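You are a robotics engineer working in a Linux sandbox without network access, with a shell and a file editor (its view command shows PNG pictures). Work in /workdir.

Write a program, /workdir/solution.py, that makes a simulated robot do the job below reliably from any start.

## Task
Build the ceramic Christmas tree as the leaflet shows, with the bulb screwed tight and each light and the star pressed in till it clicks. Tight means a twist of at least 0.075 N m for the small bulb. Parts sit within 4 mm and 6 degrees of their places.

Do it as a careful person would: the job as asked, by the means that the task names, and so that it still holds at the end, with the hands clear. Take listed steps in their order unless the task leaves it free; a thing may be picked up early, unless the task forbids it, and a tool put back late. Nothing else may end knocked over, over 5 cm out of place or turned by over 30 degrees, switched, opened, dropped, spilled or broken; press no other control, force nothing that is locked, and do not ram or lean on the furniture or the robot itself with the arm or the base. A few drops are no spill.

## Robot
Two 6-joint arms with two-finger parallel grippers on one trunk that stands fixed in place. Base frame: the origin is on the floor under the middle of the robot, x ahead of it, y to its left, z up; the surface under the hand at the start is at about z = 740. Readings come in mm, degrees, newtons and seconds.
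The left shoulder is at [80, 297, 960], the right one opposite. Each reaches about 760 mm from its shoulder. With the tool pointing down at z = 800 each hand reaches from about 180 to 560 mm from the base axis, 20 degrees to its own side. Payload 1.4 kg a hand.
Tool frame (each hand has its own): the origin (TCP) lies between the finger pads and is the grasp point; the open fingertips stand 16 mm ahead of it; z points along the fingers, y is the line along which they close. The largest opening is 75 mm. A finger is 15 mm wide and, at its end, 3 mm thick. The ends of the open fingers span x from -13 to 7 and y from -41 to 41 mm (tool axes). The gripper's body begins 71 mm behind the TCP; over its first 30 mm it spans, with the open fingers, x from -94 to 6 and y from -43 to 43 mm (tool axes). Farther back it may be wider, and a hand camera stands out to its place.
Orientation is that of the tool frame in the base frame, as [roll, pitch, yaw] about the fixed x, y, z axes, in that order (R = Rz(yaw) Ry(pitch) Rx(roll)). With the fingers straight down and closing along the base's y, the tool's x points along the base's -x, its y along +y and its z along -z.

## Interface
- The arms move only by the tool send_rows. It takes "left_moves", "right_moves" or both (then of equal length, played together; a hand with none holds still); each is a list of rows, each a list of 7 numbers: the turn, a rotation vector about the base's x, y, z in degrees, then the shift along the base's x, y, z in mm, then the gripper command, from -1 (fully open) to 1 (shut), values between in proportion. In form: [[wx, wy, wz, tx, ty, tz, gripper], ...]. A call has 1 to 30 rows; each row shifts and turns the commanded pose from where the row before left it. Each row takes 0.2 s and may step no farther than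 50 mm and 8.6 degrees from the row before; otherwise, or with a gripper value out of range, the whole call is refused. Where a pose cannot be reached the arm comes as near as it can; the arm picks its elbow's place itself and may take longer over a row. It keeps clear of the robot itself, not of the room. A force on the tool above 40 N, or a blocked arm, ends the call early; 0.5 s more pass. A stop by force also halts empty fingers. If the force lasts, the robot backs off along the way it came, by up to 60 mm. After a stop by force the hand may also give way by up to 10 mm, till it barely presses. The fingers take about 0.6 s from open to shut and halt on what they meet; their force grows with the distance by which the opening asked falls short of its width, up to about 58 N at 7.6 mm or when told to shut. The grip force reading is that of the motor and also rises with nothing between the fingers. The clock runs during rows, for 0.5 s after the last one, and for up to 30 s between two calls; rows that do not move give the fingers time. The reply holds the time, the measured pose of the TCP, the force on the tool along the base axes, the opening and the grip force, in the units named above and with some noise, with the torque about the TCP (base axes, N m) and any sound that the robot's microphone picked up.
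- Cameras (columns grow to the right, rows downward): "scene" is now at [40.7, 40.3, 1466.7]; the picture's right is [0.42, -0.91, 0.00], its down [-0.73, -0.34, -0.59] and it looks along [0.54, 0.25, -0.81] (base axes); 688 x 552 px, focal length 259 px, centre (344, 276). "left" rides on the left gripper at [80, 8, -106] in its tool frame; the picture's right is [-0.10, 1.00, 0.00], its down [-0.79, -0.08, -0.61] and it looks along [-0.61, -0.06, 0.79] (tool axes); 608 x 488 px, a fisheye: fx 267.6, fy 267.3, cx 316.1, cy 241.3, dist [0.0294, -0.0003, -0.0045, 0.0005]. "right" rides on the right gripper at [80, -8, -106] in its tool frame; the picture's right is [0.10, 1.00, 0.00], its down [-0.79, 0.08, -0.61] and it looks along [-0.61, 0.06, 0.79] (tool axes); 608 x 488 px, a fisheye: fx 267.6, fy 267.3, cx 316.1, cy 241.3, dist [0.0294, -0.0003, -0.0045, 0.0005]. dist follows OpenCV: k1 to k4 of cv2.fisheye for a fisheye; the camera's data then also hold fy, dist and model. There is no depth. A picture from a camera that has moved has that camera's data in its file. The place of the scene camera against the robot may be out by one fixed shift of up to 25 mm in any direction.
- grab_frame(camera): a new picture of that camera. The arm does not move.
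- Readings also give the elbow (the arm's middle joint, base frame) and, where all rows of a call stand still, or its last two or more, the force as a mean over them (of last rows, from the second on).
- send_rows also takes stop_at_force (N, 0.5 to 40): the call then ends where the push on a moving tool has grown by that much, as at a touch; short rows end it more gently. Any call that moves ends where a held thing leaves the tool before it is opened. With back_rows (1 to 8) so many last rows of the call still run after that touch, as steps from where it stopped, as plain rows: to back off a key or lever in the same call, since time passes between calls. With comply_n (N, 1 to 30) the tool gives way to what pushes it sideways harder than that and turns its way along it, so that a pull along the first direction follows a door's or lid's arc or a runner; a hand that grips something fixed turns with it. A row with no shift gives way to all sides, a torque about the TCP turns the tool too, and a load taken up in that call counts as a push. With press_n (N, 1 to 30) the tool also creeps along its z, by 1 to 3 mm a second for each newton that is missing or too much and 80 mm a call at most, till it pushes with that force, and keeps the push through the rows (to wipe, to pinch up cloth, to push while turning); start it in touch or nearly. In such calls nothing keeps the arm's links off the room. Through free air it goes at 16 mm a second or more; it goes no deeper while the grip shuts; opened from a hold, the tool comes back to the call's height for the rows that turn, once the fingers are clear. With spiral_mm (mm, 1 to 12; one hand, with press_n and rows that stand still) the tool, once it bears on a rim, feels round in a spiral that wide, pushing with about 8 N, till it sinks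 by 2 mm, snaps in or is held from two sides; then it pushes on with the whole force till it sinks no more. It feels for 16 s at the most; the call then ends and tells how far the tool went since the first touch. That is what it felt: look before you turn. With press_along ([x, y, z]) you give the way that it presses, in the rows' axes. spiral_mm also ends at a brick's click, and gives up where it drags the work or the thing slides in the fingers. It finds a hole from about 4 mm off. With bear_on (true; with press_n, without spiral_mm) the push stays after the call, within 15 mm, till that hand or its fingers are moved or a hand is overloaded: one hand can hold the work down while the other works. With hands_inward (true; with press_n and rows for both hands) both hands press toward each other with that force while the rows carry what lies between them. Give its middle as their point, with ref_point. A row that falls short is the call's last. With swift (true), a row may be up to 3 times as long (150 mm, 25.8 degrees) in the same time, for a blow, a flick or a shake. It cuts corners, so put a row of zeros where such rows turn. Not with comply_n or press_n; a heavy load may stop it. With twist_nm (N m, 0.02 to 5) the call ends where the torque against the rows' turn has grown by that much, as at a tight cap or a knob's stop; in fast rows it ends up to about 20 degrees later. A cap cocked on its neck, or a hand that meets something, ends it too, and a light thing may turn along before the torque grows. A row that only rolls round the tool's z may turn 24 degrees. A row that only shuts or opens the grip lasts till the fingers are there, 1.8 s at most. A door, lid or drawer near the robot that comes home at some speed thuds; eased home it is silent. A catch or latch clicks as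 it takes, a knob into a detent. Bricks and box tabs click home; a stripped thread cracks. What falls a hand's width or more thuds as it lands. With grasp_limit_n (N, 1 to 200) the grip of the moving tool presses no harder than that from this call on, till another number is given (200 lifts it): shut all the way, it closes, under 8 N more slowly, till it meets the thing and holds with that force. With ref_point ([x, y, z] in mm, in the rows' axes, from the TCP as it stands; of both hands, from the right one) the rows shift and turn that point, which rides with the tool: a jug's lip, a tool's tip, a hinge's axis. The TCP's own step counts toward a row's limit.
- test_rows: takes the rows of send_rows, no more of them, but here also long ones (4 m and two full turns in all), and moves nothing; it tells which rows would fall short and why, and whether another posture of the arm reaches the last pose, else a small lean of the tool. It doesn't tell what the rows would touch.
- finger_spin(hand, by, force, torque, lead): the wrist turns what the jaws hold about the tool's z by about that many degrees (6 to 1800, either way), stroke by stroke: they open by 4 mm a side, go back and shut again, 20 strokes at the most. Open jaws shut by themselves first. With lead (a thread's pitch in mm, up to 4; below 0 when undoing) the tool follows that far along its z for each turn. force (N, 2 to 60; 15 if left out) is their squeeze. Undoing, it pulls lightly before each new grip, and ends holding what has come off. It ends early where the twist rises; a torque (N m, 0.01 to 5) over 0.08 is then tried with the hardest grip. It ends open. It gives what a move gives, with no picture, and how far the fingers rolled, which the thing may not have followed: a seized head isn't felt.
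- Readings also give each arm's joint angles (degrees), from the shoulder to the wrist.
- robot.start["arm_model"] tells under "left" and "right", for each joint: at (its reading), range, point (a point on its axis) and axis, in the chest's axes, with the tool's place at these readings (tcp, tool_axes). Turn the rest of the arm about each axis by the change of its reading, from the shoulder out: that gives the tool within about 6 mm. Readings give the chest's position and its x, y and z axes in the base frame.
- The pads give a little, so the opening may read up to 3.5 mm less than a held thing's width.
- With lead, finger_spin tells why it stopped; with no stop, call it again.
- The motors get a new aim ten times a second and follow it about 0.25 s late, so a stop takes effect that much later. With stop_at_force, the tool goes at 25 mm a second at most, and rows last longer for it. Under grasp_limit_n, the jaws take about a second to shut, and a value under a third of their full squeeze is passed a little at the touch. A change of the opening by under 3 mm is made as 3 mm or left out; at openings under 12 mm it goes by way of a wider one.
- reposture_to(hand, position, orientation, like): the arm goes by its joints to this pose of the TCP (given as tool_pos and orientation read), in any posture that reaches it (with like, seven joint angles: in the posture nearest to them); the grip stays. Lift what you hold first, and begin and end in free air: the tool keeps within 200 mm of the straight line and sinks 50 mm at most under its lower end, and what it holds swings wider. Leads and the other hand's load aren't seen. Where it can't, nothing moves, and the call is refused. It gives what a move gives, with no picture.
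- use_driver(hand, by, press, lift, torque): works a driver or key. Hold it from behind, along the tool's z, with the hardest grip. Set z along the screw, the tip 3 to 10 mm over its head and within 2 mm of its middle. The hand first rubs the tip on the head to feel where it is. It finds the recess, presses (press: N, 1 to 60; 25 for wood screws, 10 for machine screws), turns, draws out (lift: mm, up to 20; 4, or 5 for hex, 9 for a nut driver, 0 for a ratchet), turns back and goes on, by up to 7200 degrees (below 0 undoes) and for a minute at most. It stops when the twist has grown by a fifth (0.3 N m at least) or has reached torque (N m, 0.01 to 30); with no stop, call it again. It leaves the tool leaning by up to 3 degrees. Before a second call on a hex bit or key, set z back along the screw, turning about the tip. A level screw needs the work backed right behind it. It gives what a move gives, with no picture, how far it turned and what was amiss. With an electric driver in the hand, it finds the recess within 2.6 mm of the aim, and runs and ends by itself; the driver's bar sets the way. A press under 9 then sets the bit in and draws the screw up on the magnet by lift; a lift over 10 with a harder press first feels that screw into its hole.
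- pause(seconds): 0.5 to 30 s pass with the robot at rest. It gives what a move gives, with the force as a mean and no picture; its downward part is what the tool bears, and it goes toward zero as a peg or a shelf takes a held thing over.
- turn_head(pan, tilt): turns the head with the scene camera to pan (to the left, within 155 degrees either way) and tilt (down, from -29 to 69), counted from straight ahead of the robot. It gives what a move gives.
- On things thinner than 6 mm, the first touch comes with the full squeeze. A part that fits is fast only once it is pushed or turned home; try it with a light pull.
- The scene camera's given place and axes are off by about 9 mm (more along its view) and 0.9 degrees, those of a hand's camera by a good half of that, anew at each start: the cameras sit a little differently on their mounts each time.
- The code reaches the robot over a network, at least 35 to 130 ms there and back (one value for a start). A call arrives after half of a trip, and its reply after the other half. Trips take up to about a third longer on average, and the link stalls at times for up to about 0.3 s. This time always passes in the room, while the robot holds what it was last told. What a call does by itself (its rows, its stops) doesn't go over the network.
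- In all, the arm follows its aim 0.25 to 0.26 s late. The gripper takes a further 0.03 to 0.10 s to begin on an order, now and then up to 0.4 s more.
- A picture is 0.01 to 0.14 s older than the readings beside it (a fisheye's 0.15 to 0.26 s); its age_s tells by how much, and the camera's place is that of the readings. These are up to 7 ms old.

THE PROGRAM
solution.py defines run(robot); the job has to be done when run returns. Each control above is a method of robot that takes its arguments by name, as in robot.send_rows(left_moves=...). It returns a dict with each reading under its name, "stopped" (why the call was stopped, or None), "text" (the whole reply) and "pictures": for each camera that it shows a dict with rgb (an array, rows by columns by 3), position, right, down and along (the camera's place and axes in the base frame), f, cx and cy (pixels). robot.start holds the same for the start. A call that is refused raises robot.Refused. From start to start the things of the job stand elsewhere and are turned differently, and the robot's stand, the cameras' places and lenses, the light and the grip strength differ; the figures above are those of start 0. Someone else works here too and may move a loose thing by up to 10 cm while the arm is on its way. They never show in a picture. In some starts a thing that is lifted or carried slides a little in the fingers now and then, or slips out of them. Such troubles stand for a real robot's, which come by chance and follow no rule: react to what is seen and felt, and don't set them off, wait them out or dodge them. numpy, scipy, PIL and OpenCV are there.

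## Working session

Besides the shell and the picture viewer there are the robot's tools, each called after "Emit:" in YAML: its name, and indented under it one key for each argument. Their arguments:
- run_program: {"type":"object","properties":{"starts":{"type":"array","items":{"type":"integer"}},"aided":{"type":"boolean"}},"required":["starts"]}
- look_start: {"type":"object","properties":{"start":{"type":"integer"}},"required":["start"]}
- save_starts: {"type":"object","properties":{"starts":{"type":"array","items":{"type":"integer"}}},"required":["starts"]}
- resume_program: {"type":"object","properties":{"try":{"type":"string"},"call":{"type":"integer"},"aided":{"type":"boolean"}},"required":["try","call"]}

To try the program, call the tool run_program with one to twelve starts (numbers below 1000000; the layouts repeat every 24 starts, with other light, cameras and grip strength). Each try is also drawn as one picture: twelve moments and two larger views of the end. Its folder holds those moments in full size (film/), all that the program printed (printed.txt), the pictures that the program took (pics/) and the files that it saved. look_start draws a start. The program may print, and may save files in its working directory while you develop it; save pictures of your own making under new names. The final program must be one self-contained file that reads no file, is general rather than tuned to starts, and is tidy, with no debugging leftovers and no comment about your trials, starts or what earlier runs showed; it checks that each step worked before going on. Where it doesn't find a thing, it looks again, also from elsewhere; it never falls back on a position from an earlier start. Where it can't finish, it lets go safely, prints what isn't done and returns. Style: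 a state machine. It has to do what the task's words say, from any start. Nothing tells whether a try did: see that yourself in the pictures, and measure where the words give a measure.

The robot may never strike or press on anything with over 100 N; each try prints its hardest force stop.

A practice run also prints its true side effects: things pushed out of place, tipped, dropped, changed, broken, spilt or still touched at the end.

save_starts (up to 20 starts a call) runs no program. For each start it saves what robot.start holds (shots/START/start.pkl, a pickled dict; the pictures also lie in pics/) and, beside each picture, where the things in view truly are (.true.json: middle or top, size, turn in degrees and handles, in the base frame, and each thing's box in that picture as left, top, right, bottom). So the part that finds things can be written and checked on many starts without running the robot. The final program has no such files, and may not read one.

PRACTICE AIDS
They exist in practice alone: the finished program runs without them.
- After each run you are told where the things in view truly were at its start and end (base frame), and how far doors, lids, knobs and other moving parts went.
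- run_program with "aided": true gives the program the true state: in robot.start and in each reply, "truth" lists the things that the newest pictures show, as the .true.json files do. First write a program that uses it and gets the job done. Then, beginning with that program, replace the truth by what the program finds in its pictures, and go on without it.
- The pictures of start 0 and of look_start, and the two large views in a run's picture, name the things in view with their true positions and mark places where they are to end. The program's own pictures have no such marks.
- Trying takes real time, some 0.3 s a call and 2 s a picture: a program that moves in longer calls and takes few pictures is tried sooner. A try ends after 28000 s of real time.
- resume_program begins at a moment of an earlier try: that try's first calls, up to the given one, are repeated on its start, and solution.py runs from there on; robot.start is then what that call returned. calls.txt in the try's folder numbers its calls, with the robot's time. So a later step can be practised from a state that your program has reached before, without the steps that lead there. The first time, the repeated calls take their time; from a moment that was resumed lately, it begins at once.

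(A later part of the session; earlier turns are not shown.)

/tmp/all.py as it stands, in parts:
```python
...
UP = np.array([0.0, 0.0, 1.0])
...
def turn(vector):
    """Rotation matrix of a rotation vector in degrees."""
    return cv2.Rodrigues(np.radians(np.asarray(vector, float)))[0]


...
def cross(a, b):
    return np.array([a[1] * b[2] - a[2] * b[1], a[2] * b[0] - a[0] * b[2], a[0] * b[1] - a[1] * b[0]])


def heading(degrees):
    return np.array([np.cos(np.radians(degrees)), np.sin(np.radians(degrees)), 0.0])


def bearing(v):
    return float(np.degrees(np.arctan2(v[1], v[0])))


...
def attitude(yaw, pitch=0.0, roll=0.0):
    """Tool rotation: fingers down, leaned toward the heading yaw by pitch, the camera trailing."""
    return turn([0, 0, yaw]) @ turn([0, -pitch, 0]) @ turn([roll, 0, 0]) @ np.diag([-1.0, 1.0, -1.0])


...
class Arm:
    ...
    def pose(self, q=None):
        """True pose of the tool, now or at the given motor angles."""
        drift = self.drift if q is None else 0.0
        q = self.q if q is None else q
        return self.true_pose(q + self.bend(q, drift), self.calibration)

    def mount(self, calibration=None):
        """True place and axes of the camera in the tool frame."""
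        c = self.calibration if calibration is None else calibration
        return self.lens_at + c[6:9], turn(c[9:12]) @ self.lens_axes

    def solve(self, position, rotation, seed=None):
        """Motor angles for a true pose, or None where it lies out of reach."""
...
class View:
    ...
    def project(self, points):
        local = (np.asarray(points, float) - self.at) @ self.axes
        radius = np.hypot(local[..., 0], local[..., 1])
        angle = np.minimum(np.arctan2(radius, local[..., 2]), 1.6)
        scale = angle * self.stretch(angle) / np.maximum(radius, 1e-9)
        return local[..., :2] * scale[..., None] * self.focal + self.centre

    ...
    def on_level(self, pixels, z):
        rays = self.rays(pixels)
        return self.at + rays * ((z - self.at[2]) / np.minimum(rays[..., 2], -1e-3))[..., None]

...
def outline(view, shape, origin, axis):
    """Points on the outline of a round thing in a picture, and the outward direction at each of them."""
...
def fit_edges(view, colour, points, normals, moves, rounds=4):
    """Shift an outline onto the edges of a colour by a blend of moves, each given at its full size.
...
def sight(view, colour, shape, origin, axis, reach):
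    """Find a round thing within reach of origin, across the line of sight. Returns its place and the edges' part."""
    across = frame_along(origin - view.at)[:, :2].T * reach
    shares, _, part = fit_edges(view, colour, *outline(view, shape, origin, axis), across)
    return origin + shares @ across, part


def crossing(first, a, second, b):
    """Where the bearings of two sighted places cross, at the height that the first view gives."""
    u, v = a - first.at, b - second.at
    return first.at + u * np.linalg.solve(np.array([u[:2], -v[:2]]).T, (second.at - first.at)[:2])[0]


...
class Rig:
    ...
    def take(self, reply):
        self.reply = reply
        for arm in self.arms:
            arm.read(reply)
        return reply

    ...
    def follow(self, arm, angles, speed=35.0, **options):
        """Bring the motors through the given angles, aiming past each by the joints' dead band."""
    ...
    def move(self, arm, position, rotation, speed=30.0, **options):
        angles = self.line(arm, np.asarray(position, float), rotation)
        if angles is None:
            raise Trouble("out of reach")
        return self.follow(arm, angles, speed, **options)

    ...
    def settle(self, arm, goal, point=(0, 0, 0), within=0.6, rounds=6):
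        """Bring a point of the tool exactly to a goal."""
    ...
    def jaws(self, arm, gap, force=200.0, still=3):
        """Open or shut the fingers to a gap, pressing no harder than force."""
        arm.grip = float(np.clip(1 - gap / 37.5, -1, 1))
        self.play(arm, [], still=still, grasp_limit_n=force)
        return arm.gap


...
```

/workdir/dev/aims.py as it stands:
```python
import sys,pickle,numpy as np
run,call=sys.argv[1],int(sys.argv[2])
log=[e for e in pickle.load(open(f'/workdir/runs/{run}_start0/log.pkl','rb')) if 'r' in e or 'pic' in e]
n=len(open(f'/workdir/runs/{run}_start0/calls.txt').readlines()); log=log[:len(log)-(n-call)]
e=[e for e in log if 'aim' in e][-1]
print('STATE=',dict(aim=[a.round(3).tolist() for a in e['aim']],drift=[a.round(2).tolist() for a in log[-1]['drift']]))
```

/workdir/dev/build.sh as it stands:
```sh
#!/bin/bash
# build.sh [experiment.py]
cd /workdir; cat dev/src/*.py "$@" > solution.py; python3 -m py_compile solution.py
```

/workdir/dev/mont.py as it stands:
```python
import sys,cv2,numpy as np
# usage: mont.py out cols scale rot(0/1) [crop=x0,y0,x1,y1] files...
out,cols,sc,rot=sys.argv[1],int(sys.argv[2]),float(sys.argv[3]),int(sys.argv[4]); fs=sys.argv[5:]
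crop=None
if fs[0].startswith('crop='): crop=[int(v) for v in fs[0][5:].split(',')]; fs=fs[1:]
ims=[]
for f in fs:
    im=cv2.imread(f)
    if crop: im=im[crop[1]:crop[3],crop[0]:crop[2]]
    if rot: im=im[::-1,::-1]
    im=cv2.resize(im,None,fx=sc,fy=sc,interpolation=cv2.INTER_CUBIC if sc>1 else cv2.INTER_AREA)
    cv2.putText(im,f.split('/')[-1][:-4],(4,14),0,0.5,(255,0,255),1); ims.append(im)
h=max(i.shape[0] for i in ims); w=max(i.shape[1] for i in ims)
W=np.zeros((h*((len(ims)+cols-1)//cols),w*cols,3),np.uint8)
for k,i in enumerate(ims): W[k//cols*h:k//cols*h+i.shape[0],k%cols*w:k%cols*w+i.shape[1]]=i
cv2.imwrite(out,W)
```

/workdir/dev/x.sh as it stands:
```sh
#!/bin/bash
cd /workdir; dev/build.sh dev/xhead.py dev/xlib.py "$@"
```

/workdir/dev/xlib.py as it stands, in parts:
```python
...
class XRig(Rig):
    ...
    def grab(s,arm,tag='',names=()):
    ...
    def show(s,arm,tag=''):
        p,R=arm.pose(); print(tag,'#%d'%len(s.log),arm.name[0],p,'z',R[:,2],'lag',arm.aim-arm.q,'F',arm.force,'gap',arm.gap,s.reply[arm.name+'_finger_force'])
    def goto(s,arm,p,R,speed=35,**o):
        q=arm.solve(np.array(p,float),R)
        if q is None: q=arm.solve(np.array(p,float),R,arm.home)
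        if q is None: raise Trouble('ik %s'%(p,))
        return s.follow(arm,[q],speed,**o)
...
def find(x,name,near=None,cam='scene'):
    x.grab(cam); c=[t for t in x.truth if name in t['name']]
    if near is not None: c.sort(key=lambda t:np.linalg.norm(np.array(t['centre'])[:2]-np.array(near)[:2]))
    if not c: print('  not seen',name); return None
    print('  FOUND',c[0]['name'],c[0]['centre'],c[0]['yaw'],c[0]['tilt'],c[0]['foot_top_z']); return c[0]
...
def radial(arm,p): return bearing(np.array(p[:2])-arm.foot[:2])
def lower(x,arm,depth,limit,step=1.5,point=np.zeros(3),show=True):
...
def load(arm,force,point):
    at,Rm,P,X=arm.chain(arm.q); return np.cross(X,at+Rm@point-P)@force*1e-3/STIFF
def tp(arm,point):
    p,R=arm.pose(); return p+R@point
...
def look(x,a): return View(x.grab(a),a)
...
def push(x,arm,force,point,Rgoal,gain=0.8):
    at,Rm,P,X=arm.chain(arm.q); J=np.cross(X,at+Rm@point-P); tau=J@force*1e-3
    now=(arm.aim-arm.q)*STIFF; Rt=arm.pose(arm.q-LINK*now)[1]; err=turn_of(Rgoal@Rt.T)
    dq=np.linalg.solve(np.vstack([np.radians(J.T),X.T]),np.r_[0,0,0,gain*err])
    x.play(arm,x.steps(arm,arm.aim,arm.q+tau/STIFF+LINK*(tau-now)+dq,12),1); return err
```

View /tmp/m.png

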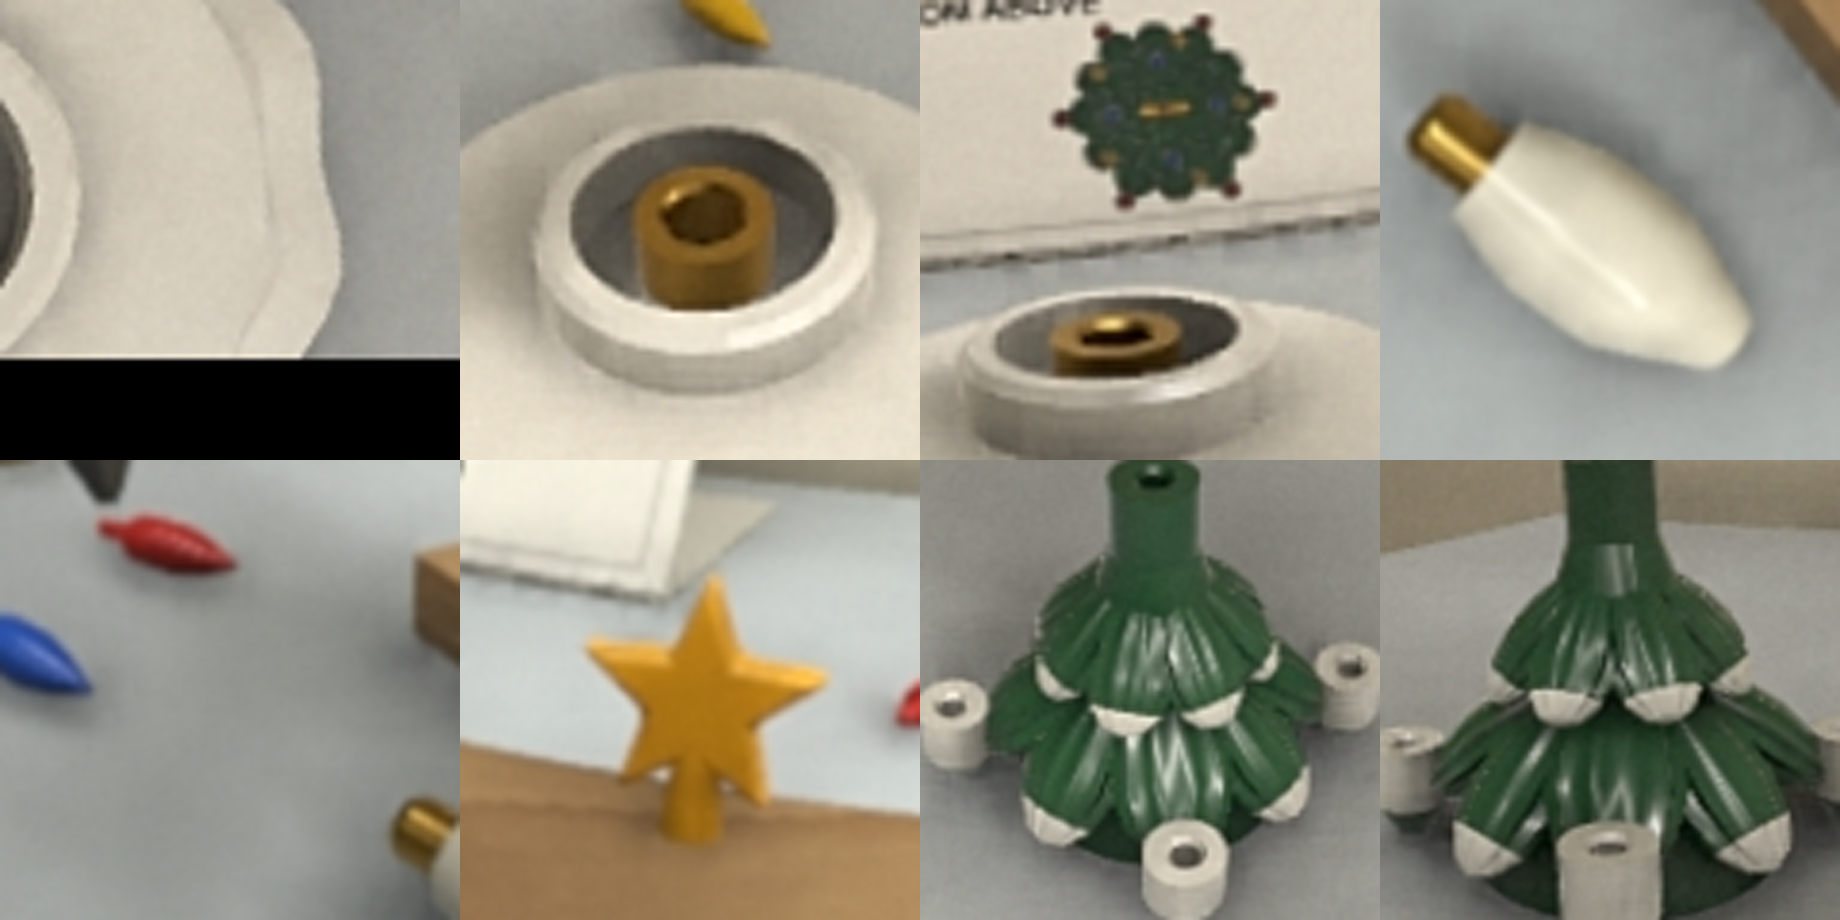

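```bash
cd /workdir/dev; cat >> xlib.py <<'EOF'
BULB_CAP=[[(0,4.6),(1,5.5),(11,5.5)]]
BULB_GLASS=[[(11,7.0),(16,9.2),(22,10.7),(28,11),(34,10.4),(40,8.6),(46,6),(50,3.8),(51,2)]]
BRASS=[[(0,10.8)]]; BRASS_HOLE=[[(-0.5,6.3)]]
def tpick(x,a,G,A,h,gap,force=200,touch=True):
    x.jaws(a,gap); x.goto(a,G-A@h+[0,0,60],A); x.move(a,G-A@h+[0,0,10],A,15); x.settle(a,G+[0,0,6],h); x.grab(a)
    lower(x,a,10 if touch else 5,1.5,1.2,h,False); x.jaws(a,0,force); x.show(a,'gripped'); x.grab(a)
    p,Rm=a.pose(); x.move(a,p+[0,0,70],Rm,15)
EOF
cat > ex/e14.py <<'EOF'
def experiment(x,L,R):
    v=None; c=np.array([274,-16,751.]); A=attitude(106,0); x.goto(R,c+[0,0,90],A,still=3); v=look(x,R)
    o=c-25.5*heading(-74); a=heading(-74)
    for k in range(3):
        P,N=outline(v,BULB_GLASS,o,a); m=o+28*a
        s,sc,part=fit_edges(v,'white',P,N,[[5,0,0],[0,5,0],np.cross([0,0,.2],P-m)]); a=turn([0,0,np.degrees(.2*s[2])])@a; o=m+[5*s[0],5*s[1],0]-28*a; print(s,sc,part,o,bearing(a))
    G=o+28*a; h=np.array([0,0,6.]); A=attitude(bearing(-a),0)
    tpick(x,R,G,A,h,36,20); find(x,'bulb',cam='right')
    G=np.array([370,-60,758.4+11]); A=attitude(115,0); x.goto(R,G-A@h+[0,0,50],A); x.move(R,G-A@h+[0,0,8],A,15); x.settle(R,G+[0,0,5],h); lower(x,R,10,1.5,1.2,h,False); x.jaws(R,36)
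    p,Rm=R.pose(); x.move(R,p+[0,0,60],Rm,15,still=3); t=find(x,'bulb',cam='right'); v=look(x,R)
    a=heading(-65); o=G-28*a
    for k in range(3):
        P,N=outline(v,BULB_GLASS,o,a); m=o+28*a
        s,sc,part=fit_edges(v,'white',P,N,[[5,0,0],[0,5,0],np.cross([0,0,.2],P-m)]); a=turn([0,0,np.degrees(.2*s[2])])@a; o=m+[5*s[0],5*s[1],0]-28*a; print(s,sc,part,o,bearing(a))
    G=o+28*a; A=attitude(bearing(a),-35); h=np.array([1.1,0,8.4]); tpick(x,R,G,A,h,36,30); find(x,'bulb',cam='right')
    a=a*np.cos(np.radians(4))-UP*np.sin(np.radians(4)); down=A.T@-a; tip=h+28*down; pitch=np.degrees(np.arctan2(down[0],down[2])); print(tip,pitch)
    S=np.array([464,243,787.]); st=bearing(R.foot-S); AL=attitude(st+90,20)
    x.goto(L,S-AL@L.mount()[0]-130*heading(st+90)+[0,0,110]+60*heading(st+180)+[0,0,20],AL)
    A=attitude(st+180,pitch); x.goto(R,S+[0,0,60]-40*heading(st+180)-A@tip,A); x.move(R,S+[0,0,30]-A@tip,A,15,still=3); x.grab(R); x.grab(L)
    x.move(R,S+[0,0,12]-A@tip,A,15,still=3); x.grab(R); x.grab(L); find(x,'bulb',cam='left')
EOF
./x.sh dev/ex/e14.py
```

```text
(no output)
```

Emit:
run_program:
  starts: [0]
  aided: true

```text
start 0: the program ran to its end; ended at 67 s after 53 calls; force stops 0; side effects: tree bulb is still touched; picture: runs/021_start0/film.png
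truly, at the start (base frame, mm): tree base middle [464.0, 243.0, 763.0], turned -87.0 degrees; large tree tier middle [435.0, 441.0, 776.0], turned -180.0 degrees; middle tree tier middle [317.0, 671.0, 773.0], turned 151.0 degrees; small tree tier middle [595.0, 642.0, 781.0], turned -55.0 degrees; small bulb middle [274.0, -16.0, 751.0], turned -138.0 degrees; red peg light middle [292.0, -171.0, 746.0], turned -46.0 degrees; red peg light middle [588.0, -11.0, 746.0], turned -21.0 degrees; red peg light middle [282.0, 133.0, 746.0], turned -61.0 degrees; red peg light middle [391.0, 132.0, 746.0], turned -155.0 degrees; red peg light middle [507.0, -215.0, 746.0], turned 58.0 degrees; yellow peg light middle [264.0, 220.0, 746.0], turned -22.0 degrees; yellow peg light middle [577.0, 218.0, 746.0], turned -156.0 degrees; yellow peg light middle [478.0, 112.0, 746.0], turned 149.0 degrees; yellow peg light middle [368.0, -179.0, 746.0], turned 52.0 degrees; yellow peg light middle [543.0, 124.0, 746.0], turned -164.0 degrees; blue peg light middle [340.0, 228.0, 746.0], turned -150.0 degrees
truly, at the end (base frame, mm): tree base middle [464.0, 243.0, 763.0], turned -87.0 degrees; large tree tier middle [435.0, 441.0, 776.0], turned -180.0 degrees; middle tree tier middle [317.0, 671.0, 773.0], turned 151.0 degrees; small tree tier middle [595.0, 642.0, 781.0], turned -55.0 degrees; small bulb middle [465.0, 249.0, 832.0], turned -111.0 degrees; red peg light middle [292.0, -171.0, 746.0], turned -46.0 degrees; red peg light middle [282.0, 133.0, 746.0], turned -61.0 degrees; red peg light middle [391.0, 132.0, 746.0], turned -155.0 degrees; yellow peg light middle [264.0, 220.0, 746.0], turned -22.0 degrees; yellow peg light middle [577.0, 218.0, 746.0], turned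 -156.0 degrees; yellow peg light middle [478.0, 112.0, 746.0], turned 149.0 degrees; yellow peg light middle [543.0, 124.0, 746.0], turned -164.0 degrees; blue peg light middle [340.0, 228.0, 746.0], turned -150.0 degrees; blue peg light middle [360.0, 91.0, 746.0], turned -155.0 degrees; blue peg light middle [235.0, 97.0, 746.0], turned -69.0 degrees; leaflet middle [765.0, 283.0, 873.0], turned -92.0 degrees
[ 0.02  0.44 -0.15] 3.9649999921721752 1.0 [267.86  10.94 751.  ] -75.68678774886516
[0. 0. 0.] 3.9694594447986673 1.0 [267.86  10.94 751.  ] -75.68678774886516
[0. 0. 0.] 3.9694594447986673 1.0 [267.86  10.94 751.  ] -75.68678774886516
gripped #16 r [277.03 -15.27 756.03] z [-0.   -0.01 -1.  ] lag [-0.11  0.33 -0.03  0.12 -0.22  0.12] F [-0.2 -1.6  4.1] gap 20.6 17.2
  FOUND small bulb [276.0, -16.0, 819.0] -144.0 94 [804.0, 834.0]
  FOUND small bulb [370.0, -61.0, 770.0] -129.0 94 [755.0, 784.0]
[-0.05 -0.14  0.11] 5.281113205505445 1.0 [357.38 -35.59 769.4 ] -63.792968911591075
[0.   0.   0.03] 5.283949258641282 1.0 [357.25 -35.66 769.4 ] -63.48739142085463
[0. 0. 0.] 5.284148738304418 1.0 [357.25 -35.66 769.4 ] -63.48739142085463
gripped #41 r [372.76 -65.59 780.41] z [-0.26  0.51 -0.82] lag [-0.12  0.2  -0.02  0.11 -0.47  0.16] F [-1.6  0.3  0.9] gap 20.4 28.2
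  FOUND small bulb [372.0, -61.0, 839.0] -137.0 95 [824.0, 855.0]
[25.1  -0.   22.82] 59.00000000000001
  FOUND small bulb [465.0, 249.0, 832.0] -111.0 1 [807.0, 858.0]
```

```bash
cd /workdir; F=($(ls runs/021_start0/pics/*.png | tail -5)); echo ${F[@]}; python3 dev/mont.py /tmp/m.png 3 1 1 ${F[0]} ${F[2]} ${F[3]}
```

```text
runs/021_start0/pics/058_right.png runs/021_start0/pics/059_left.png runs/021_start0/pics/061_right.png runs/021_start0/pics/062_left.png runs/021_start0/pics/063_left.png
```

View /tmp/m.png

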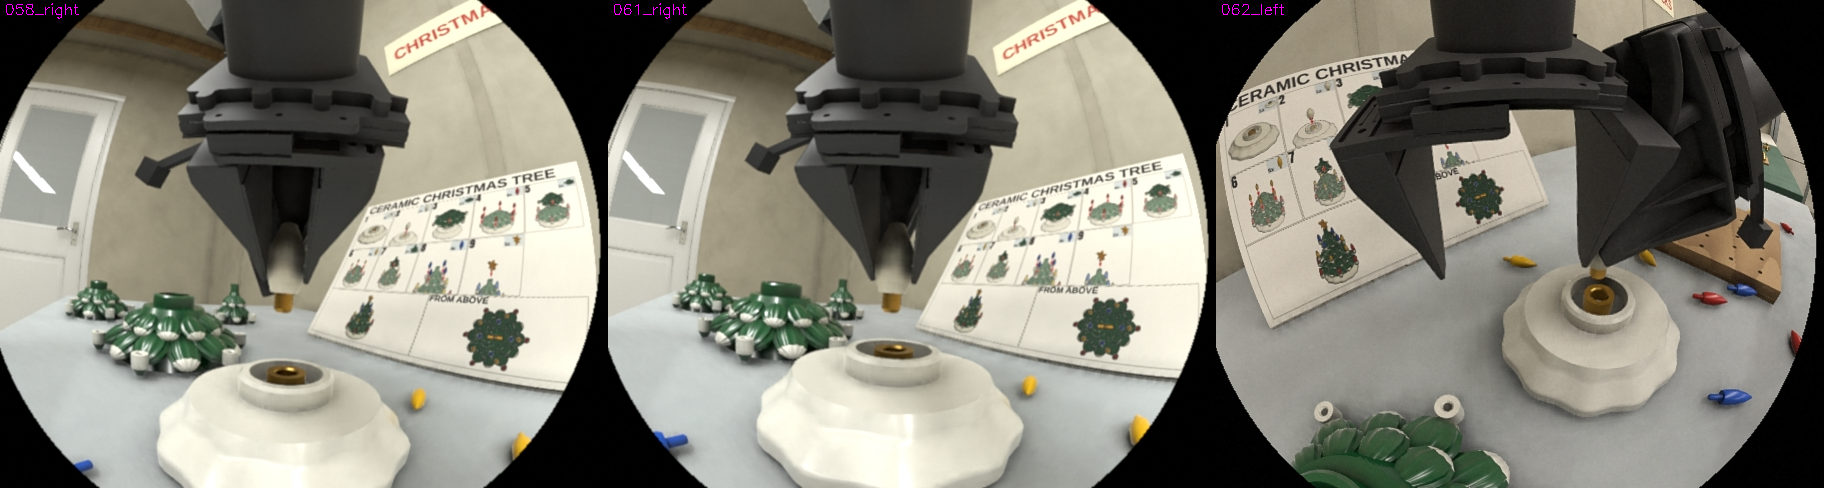

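```bash
cd /workdir/dev; python3 aims.py 021 53 > ex/e15.py; cat >> ex/e15.py <<'EOF'
GRIPS=(-1,1)
def measure(x,L,R,tip,S0):
    r,l=look(x,R),look(x,L); P0=r.tool_at+r.tool_axes@tip; T=[[(-3,10.8),(0,10.8)]]
    sr=sight(r,'yellow',T,S0,UP,7); sl=sight(l,'yellow',[[(-12,10.8),(0,10.8)]],S0,UP,7); pr=sight(r,'yellow',BULB_CAP,P0,UP,7); pl=sight(l,'yellow',BULB_CAP,P0,UP,7)
    S=crossing(r,sr[0],l,sl[0]); P=crossing(r,pr[0],l,pl[0]); print('  S',S,'S-P',S-P,'kin',P-P0,np.array([a[1] for a in (sr,sl,pr,pl)])); return S,P
def experiment(x,L,R):
    tip=np.array([25.1,0,22.82]); S=np.array([464,243,787.]); print(tp(R,tip)); x.jaws(L,0)
    A=attitude(bearing(S-R.foot),59); G=tp(R,tip)+[0,0,-20]
    for k in range(4):
        S,P=measure(x,L,R,tip,S)
        if k and np.linalg.norm((S-P)[:2])<0.6: break
        G=G+np.r_[(S-P)[:2],0] if k else tp(R,tip)+S-P
        x.follow(R,[R.solve(G+[-2,2,24]-A@tip,A),R.solve(G+[0,0,20]-A@tip,A),R.solve(G+[0,0,11]-A@tip,A)],8,still=3); print('   at',tp(R,tip)-G)
    h=(P-S)[2]; G=G+[0,0,11-h]
    x.follow(R,[R.solve(G+[0,0,-3]-A@tip,A)],3); print(tp(R,tip)-G,R.force); find(x,'bulb',cam='left')
    for F in (2,3,4): push(x,R,np.array([0,0,-F]),tip,A); print(F,tp(R,tip)-G,R.force)
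    find(x,'bulb',cam='left'); x.grab(R); push(x,R,np.zeros(3),tip,A); x.jaws(R,36); find(x,'bulb',cam='left')
    p,Rm=R.pose(); x.move(R,p+[0,0,20]-50*Rm[:,2],Rm,15); x.goto(R,[330,-100,950],attitude(30,20)); find(x,'bulb',cam='left')
EOF
./x.sh dev/ex/e15.py
```

```text
(no output)
```

Emit:
resume_program:
  try: "021_start0"
  call: 53
  aided: true

```text
start 0: the program ran to its end; ended at 88 s after 22 calls; force stops 0; side effects: none; picture: runs/022_start0/film.png
truly, at the start (base frame, mm): tree base middle [464.0, 243.0, 763.0], turned -87.0 degrees; large tree tier middle [435.0, 441.0, 776.0], turned -180.0 degrees; middle tree tier middle [317.0, 671.0, 773.0], turned 151.0 degrees; small tree tier middle [595.0, 642.0, 781.0], turned -55.0 degrees; small bulb middle [274.0, -16.0, 751.0], turned -138.0 degrees; red peg light middle [292.0, -171.0, 746.0], turned -46.0 degrees; red peg light middle [588.0, -11.0, 746.0], turned -21.0 degrees; red peg light middle [282.0, 133.0, 746.0], turned -61.0 degrees; red peg light middle [391.0, 132.0, 746.0], turned -155.0 degrees; red peg light middle [507.0, -215.0, 746.0], turned 58.0 degrees; yellow peg light middle [264.0, 220.0, 746.0], turned -22.0 degrees; yellow peg light middle [577.0, 218.0, 746.0], turned -156.0 degrees; yellow peg light middle [478.0, 112.0, 746.0], turned 149.0 degrees; yellow peg light middle [368.0, -179.0, 746.0], turned 52.0 degrees; yellow peg light middle [543.0, 124.0, 746.0], turned -164.0 degrees; blue peg light middle [340.0, 228.0, 746.0], turned -150.0 degrees
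truly, at the end (base frame, mm): tree base middle [464.0, 242.0, 763.0], turned -86.0 degrees; large tree tier middle [435.0, 441.0, 776.0], turned -180.0 degrees; middle tree tier middle [317.0, 671.0, 773.0], turned 151.0 degrees; small tree tier middle [595.0, 642.0, 781.0], turned -55.0 degrees; small bulb middle [464.0, 242.0, 809.0], turned -111.0 degrees; red peg light middle [292.0, -171.0, 746.0], turned -46.0 degrees; red peg light middle [588.0, -11.0, 746.0], turned -21.0 degrees; red peg light middle [658.0, -122.0, 746.0], turned -170.0 degrees; red peg light middle [282.0, 133.0, 746.0], turned -61.0 degrees; red peg light middle [391.0, 132.0, 746.0], turned -155.0 degrees; red peg light middle [507.0, -215.0, 746.0], turned 58.0 degrees; yellow peg light middle [264.0, 220.0, 746.0], turned -22.0 degrees; yellow peg light middle [577.0, 218.0, 746.0], turned -156.0 degrees; yellow peg light middle [478.0, 112.0, 746.0], turned 149.0 degrees; yellow peg light middle [368.0, -179.0, 746.0], turned 52.0 degrees; yellow peg light middle [543.0, 124.0, 746.0], turned -164.0 degrees
[465.82 244.87 802.64]
  S [465.39 239.73 788.78] S-P [ -0.64  -6.08 -16.02] kin [0.46 1.69 4.2 ] [1.   0.99 1.   0.84]
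   at [-1.8   0.35 10.97]
  S [464.46 241.61 788.6 ] S-P [  0.4    0.88 -11.09] kin [0.94 2.33 4.14] [1.   0.94 1.   0.7 ]
   at [-1.77  0.24 10.91]
  S [464.28 242.08 788.6 ] S-P [ -0.49   0.18 -10.98] kin [1.19 2.71 4.08] [1.   0.93 0.98 0.65]
[-1.93 -0.53 -3.92] [-1.6 -0.1  1.8]
  FOUND small bulb [464.0, 242.0, 809.0] -111.0 0 [784.0, 835.0]
2 [-2.28 -0.55 -4.59] [-1.6 -0.8  6.2]
3 [-2.93 -0.54 -5.09] [-2.6 -3.3  6.4]
4 [-3.38 -0.45 -5.34] [-0.8 -0.9  3.5]
  FOUND small bulb [464.0, 242.0, 809.0] -111.0 0 [784.0, 835.0]
  FOUND small bulb [464.0, 242.0, 809.0] -111.0 0 [784.0, 835.0]
  FOUND small bulb [464.0, 242.0, 809.0] -111.0 0 [784.0, 835.0]
```

```bash
cd /workdir/dev; python3 aims.py 022 75 > ex/e16.py; cat >> ex/e16.py <<'EOF'
GRIPS=(1,1-36/37.5)
def experiment(x,L,R):
    S=np.array([464,242,784+28.]); A=attitude(radial(L,S),0); h=np.array([0,0,8.])
    x.jaws(L,40); x.goto(L,S+[0,0,60]-A@h,A,still=3); v=look(x,L)
    m,part=sight(v,'dark',[[(0,20.3)]],np.array([464,242,787.]),UP,8); m=v.on_level(v.project(m),787); print(m,part); S[:2]=m[:2]
    x.move(L,S+[0,0,10]-A@h,A,10); x.move(L,S-A@h,A,6); x.settle(L,S,h); x.show(L,'at'); x.grab(L); x.jaws(L,0,15); x.show(L,'grip'); find(x,'bulb',cam='left')
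    for k in range(3):
        r=x.take(x.robot.finger_spin(hand='left',by=720,force=15,torque=0.1,lead=2)); x.show(L,'spun'); print(L.torque); find(x,'bulb',cam='left'); find(x,'base',cam='left')
EOF
./x.sh dev/ex/e16.py
```

```text
(no output)
```

Emit:
resume_program:
  try: "022_start0"
  call: 75
  aided: true

```text
start 0: the program ran to its end; ended at 200 s after 18 calls; force stops 0; side effects: none; picture: runs/023_start0/film.png
truly, at the start (base frame, mm): tree base middle [464.0, 243.0, 763.0], turned -87.0 degrees; large tree tier middle [435.0, 441.0, 776.0], turned -180.0 degrees; middle tree tier middle [317.0, 671.0, 773.0], turned 151.0 degrees; small tree tier middle [595.0, 642.0, 781.0], turned -55.0 degrees; small bulb middle [274.0, -16.0, 751.0], turned -138.0 degrees; red peg light middle [292.0, -171.0, 746.0], turned -46.0 degrees; red peg light middle [588.0, -11.0, 746.0], turned -21.0 degrees; red peg light middle [282.0, 133.0, 746.0], turned -61.0 degrees; red peg light middle [391.0, 132.0, 746.0], turned -155.0 degrees; red peg light middle [507.0, -215.0, 746.0], turned 58.0 degrees; yellow peg light middle [264.0, 220.0, 746.0], turned -22.0 degrees; yellow peg light middle [577.0, 218.0, 746.0], turned -156.0 degrees; yellow peg light middle [478.0, 112.0, 746.0], turned 149.0 degrees; yellow peg light middle [368.0, -179.0, 746.0], turned 52.0 degrees; yellow peg light middle [543.0, 124.0, 746.0], turned -164.0 degrees; blue peg light middle [340.0, 228.0, 746.0], turned -150.0 degrees
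truly, at the end (base frame, mm): tree base middle [464.0, 242.0, 763.0], turned -86.0 degrees; large tree tier middle [435.0, 441.0, 776.0], turned -180.0 degrees; middle tree tier middle [317.0, 671.0, 773.0], turned 151.0 degrees; small tree tier middle [595.0, 642.0, 781.0], turned -55.0 degrees; small bulb middle [464.0, 242.0, 802.0], turned -109.0 degrees; red peg light middle [292.0, -171.0, 746.0], turned -46.0 degrees; red peg light middle [588.0, -11.0, 746.0], turned -21.0 degrees; red peg light middle [658.0, -122.0, 746.0], turned -170.0 degrees; red peg light middle [282.0, 133.0, 746.0], turned -61.0 degrees; red peg light middle [391.0, 132.0, 746.0], turned -155.0 degrees; red peg light middle [507.0, -215.0, 746.0], turned 58.0 degrees; yellow peg light middle [264.0, 220.0, 746.0], turned -22.0 degrees; yellow peg light middle [577.0, 218.0, 746.0], turned -156.0 degrees; yellow peg light middle [478.0, 112.0, 746.0], turned 149.0 degrees; yellow peg light middle [368.0, -179.0, 746.0], turned 52.0 degrees; yellow peg light middle [543.0, 124.0, 746.0], turned -164.0 degrees
[464.17 243.1  787.  ] 0.8444444444444444
at #6 l [464.48 242.88 820.4 ] z [ 0. -0. -1.] lag [-0.07  0.38  0.01 -0.27  0.02 -0.14] F [-1.   0.1 -0.1] gap 40.1 0.0
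grip #8 l [464.16 243.86 819.43] z [ 0. -0. -1.] lag [ 0.11  0.38 -0.23 -0.03  0.02 -0.06] F [-2.8  0.1  1.2] gap 20.9 10.1
  FOUND small bulb [464.0, 242.0, 809.0] -111.0 0 [784.0, 835.0]
  TEXT fingers rolled: 720.0 | strokes: 6
spun #10 l [469.54 243.17 821.17] z [ 0.  0. -1.] lag [  1.35  -0.5    1.82  -1.18  -0.38 -13.48] F [-1.  -0.3 -0.5] gap 33.4 0.0
[0.02 0.03 0.02]
  FOUND small bulb [464.0, 242.0, 805.0] -81.0 0 [779.0, 830.0]
  FOUND tree base [464.0, 242.0, 763.0] -86.0 0 [740.0, 787.0]
  STOP the twist at the wrist rose to the torque asked for
  TEXT fingers rolled: 380.0 | strokes: 5 | stopped: the twist at the wrist rose to the torque asked for
spun #13 l [466.73 242.12 820.44] z [-0.03  0.01 -1.  ] lag [  3.36   0.41  -0.28  -1.8   -0.7  -38.51] F [ 0.4 -0.1 -0.7] gap 33.1 0.1
[0.02 0.02 0.  ]
  FOUND small bulb [464.0, 242.0, 802.0] -105.0 0 [776.0, 827.0]
  FOUND tree base [464.0, 242.0, 763.0] -86.0 0 [740.0, 787.0]
  STOP the twist at the wrist rose to the torque asked for
  TEXT fingers rolled: 0.0 | strokes: 2 | stopped: the twist at the wrist rose to the torque asked for
spun #16 l [465.72 244.77 819.89] z [-0.03  0.02 -1.  ] lag [  3.02  -0.33   0.91  -2.57  -0.86 -32.73] F [ 0.3  0.2 -1.2] gap 31.9 0.0
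[-0.02  0.   -0.02]
  FOUND small bulb [464.0, 242.0, 802.0] -109.0 0 [776.0, 827.0]
  FOUND tree base [464.0, 242.0, 763.0] -86.0 0 [740.0, 787.0]
```

```bash
cd /workdir/dev
tail -3 ../runs/023_start0/calls.txt; cat > ex/e17.py <<'EOF'
GRIPS=(1-33/37.5,1-36/37.5)
def experiment(x,L,R):
    for t in (0.1,0.12,0.15,0.2,0.3,0.45):
        r=x.take(x.robot.finger_spin(hand='left',by=120,force=15,torque=t,lead=2)); print(t); find(x,'bulb',cam='left'); print([t['yaw'] for t in x.truth if 'base' in t['name']])
EOF
./x.sh dev/ex/e17.py
```

```text
91 199.4 s finger_spin
92 199.5 s grab_frame
93 199.7 s grab_frame
```

Emit:
resume_program:
  try: "023_start0"
  call: 93
  aided: true

```text
start 0: the program ran to its end; ended at 287 s after 12 calls; force stops 0; side effects: none; picture: runs/024_start0/film.png
truly, at the start (base frame, mm): tree base middle [464.0, 243.0, 763.0], turned -87.0 degrees; large tree tier middle [435.0, 441.0, 776.0], turned -180.0 degrees; middle tree tier middle [317.0, 671.0, 773.0], turned 151.0 degrees; small tree tier middle [595.0, 642.0, 781.0], turned -55.0 degrees; small bulb middle [274.0, -16.0, 751.0], turned -138.0 degrees; red peg light middle [292.0, -171.0, 746.0], turned -46.0 degrees; red peg light middle [588.0, -11.0, 746.0], turned -21.0 degrees; red peg light middle [282.0, 133.0, 746.0], turned -61.0 degrees; red peg light middle [391.0, 132.0, 746.0], turned -155.0 degrees; red peg light middle [507.0, -215.0, 746.0], turned 58.0 degrees; yellow peg light middle [264.0, 220.0, 746.0], turned -22.0 degrees; yellow peg light middle [577.0, 218.0, 746.0], turned -156.0 degrees; yellow peg light middle [478.0, 112.0, 746.0], turned 149.0 degrees; yellow peg light middle [368.0, -179.0, 746.0], turned 52.0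 degrees; yellow peg light middle [543.0, 124.0, 746.0], turned -164.0 degrees; blue peg light middle [340.0, 228.0, 746.0], turned -150.0 degrees
truly, at the end (base frame, mm): tree base middle [455.0, 241.0, 763.0], turned -111.0 degrees; large tree tier middle [435.0, 441.0, 776.0], turned -180.0 degrees; middle tree tier middle [317.0, 671.0, 773.0], turned 151.0 degrees; small tree tier middle [595.0, 642.0, 781.0], turned -55.0 degrees; small bulb middle [455.0, 241.0, 802.0], turned -136.0 degrees; red peg light middle [292.0, -171.0, 746.0], turned -46.0 degrees; red peg light middle [588.0, -11.0, 746.0], turned -21.0 degrees; red peg light middle [658.0, -122.0, 746.0], turned -170.0 degrees; red peg light middle [282.0, 133.0, 746.0], turned -61.0 degrees; red peg light middle [391.0, 132.0, 746.0], turned -155.0 degrees; red peg light middle [507.0, -215.0, 746.0], turned 58.0 degrees; yellow peg light middle [264.0, 220.0, 746.0], turned -22.0 degrees; yellow peg light middle [577.0, 218.0, 746.0], turned -156.0 degrees; yellow peg light middle [478.0, 112.0, 746.0], turned 149.0 degrees; yellow peg light middle [368.0, -179.0, 746.0], turned 52.0 degrees; yellow peg light middle [543.0, 124.0, 746.0], turned -164.0 degrees
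  STOP the twist at the wrist rose to the torque asked for
  TEXT fingers rolled: 0.0 | strokes: 2 | stopped: the twist at the wrist rose to the torque asked for
0.1
  FOUND small bulb [464.0, 242.0, 802.0] -110.0 0 [776.0, 827.0]
[-86.0]
  STOP the twist at the wrist rose to the torque asked for
  TEXT fingers rolled: 0.0 | strokes: 2 | stopped: the twist at the wrist rose to the torque asked for
0.12
  FOUND small bulb [465.0, 243.0, 802.0] -113.0 0 [776.0, 827.0]
[-90.0]
  STOP the twist at the wrist rose to the torque asked for
  TEXT fingers rolled: 2.0 | strokes: 2 | stopped: the twist at the wrist rose to the torque asked for
0.15
  FOUND small bulb [465.0, 243.0, 802.0] -113.0 0 [776.0, 827.0]
[-91.0]
  TEXT fingers rolled: 120.0 | strokes: 2
0.2
  FOUND small bulb [465.0, 243.0, 802.0] -115.0 0 [776.0, 827.0]
[-91.0]
  TEXT fingers rolled: 120.0 | strokes: 2
0.3
  FOUND small bulb [460.0, 241.0, 802.0] -127.0 0 [776.0, 827.0]
[-102.0]
  TEXT fingers rolled: 120.0 | strokes: 2
0.45
  FOUND small bulb [455.0, 241.0, 802.0] -136.0 0 [776.0, 827.0]
[-111.0]
```

```bash
cd /workdir/dev
cat > t1.py <<'EOF'
from lib import *
for run in [f'015_start{s}' for s in (0,2,6,15,17,22)]+['021_start0']:
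    log=[e for e in pickle.load(open(f'../runs/{run}/log.pkl','rb')) if 'aim' in e]
    for k in (0,1):
        D=np.array([b['q'][k]-a['q'][k] for a,b in zip(log,log[1:])]); G=np.array([b['aim'][k]-b['q'][k] for b in log[1:]]); S=np.array([b['drift'][k] for b in log[1:]])
        s=''
        for j in range(6):
            p,m=G[D[:,j]>1.0,j],G[D[:,j]<-1.0,j]
            if len(p) and len(m): s+=' | %5.2f±%.2f %5.2f±%.2f'%(p.mean(),p.std(),m.mean(),m.std())
        print(run[-7:],k,s)
EOF
python3 t1.py
```

```text
_start0 0  |  0.09±0.16  0.01±0.20 |  0.33±0.21 -0.18±0.18 | -0.01±0.30 -0.29±0.31 |  0.54±0.29 -0.30±0.23 |  0.53±0.21 -0.43±0.20 |  0.53±0.19 -0.70±0.21
_start0 1  | -0.02±0.12 -0.18±0.06 |  0.07±0.08 -0.23±0.18 |  0.02±0.24  0.09±0.21 |  0.45±0.24 -0.41±0.18 |  0.46±0.21 -0.54±0.23 |  0.51±0.11 -0.69±0.22
_start2 0  |  0.05±0.09  0.05±0.30 |  0.25±0.28 -0.11±0.36 |  0.25±0.35 -0.26±0.67 |  0.29±0.29 -0.41±0.32 |  0.35±0.14 -0.38±0.11 |  0.36±0.33 -0.42±0.33
_start2 1  |  0.02±0.07  0.05±0.20 |  0.31±0.29 -0.13±0.28 | -0.19±0.23 -0.31±0.54 |  0.51±0.33 -0.52±0.35 |  0.42±0.17 -0.38±0.19 |  0.60±0.15 -0.49±0.25
_start6 0  |  0.03±0.09 -0.11±0.22 |  0.39±0.41 -0.20±0.20 | -0.21±0.27 -0.74±1.02 |  1.39±1.99 -0.38±0.35 |  0.43±0.22 -0.59±0.18 |  0.41±0.32 -0.64±0.18
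_start6 1  |  0.03±0.12  0.22±0.19 |  0.12±0.17 -0.12±0.15 | -0.07±0.22  0.02±0.25 |  0.33±0.29 -0.38±0.12 |  0.53±0.14 -0.47±0.11 |  0.48±0.13 -0.33±0.16
start15 0  |  0.04±0.08  0.13±0.20 |  0.23±0.35 -0.16±0.28 | -0.15±0.30 -0.35±0.63 |  0.81±0.40 -0.39±0.22 |  0.37±0.18 -0.26±0.06 |  0.60±0.14 -0.47±0.26
start15 1  |  0.02±0.13  0.06±0.28 |  0.21±0.47 -0.32±0.12 | -0.09±0.11 -0.36±0.87 |  1.07±0.73 -0.39±0.34 |  0.56±0.14 -0.60±0.17 |  0.51±0.16 -0.46±0.22
start17 0  |  0.21±0.22  0.04±0.19 |  0.31±0.48 -0.13±0.25 | -0.21±0.36 -0.47±0.93 |  0.97±1.23 -0.23±0.48 |  0.51±0.22 -0.32±0.12 |  0.64±0.29 -0.34±0.15
start17 1  | -0.12±0.11 -0.25±0.15 |  0.21±0.00  0.43±0.00 | -0.22±0.17  0.78±0.93 | -0.49±0.49 -0.30±0.14
start22 0  |  0.17±0.16  0.18±0.20 |  0.18±0.89 -0.20±0.42 | -0.11±0.58 -0.35±1.67 |  1.32±2.19 -0.40±0.47 |  0.59±0.18 -0.36±0.22 |  0.57±0.15 -0.44±0.19
start22 1  |  0.02±0.19 -0.04±0.32 |  0.57±0.87  0.05±0.27 |  0.11±0.19 -0.92±1.81 |  0.77±0.84 -0.75±0.42 |  0.53±0.14 -0.59±0.27 |  0.67±0.17 -0.65±0.37
_start0 0 
_start0 1  | -0.22±0.00 -0.15±0.02 |  0.29±0.13 -0.16±0.09 |  0.01±0.28 -0.22±0.21 |  0.42±0.22 -0.39±0.40 |  0.12±0.00 -0.83±0.00 |  0.55±0.04 -0.75±0.08
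```

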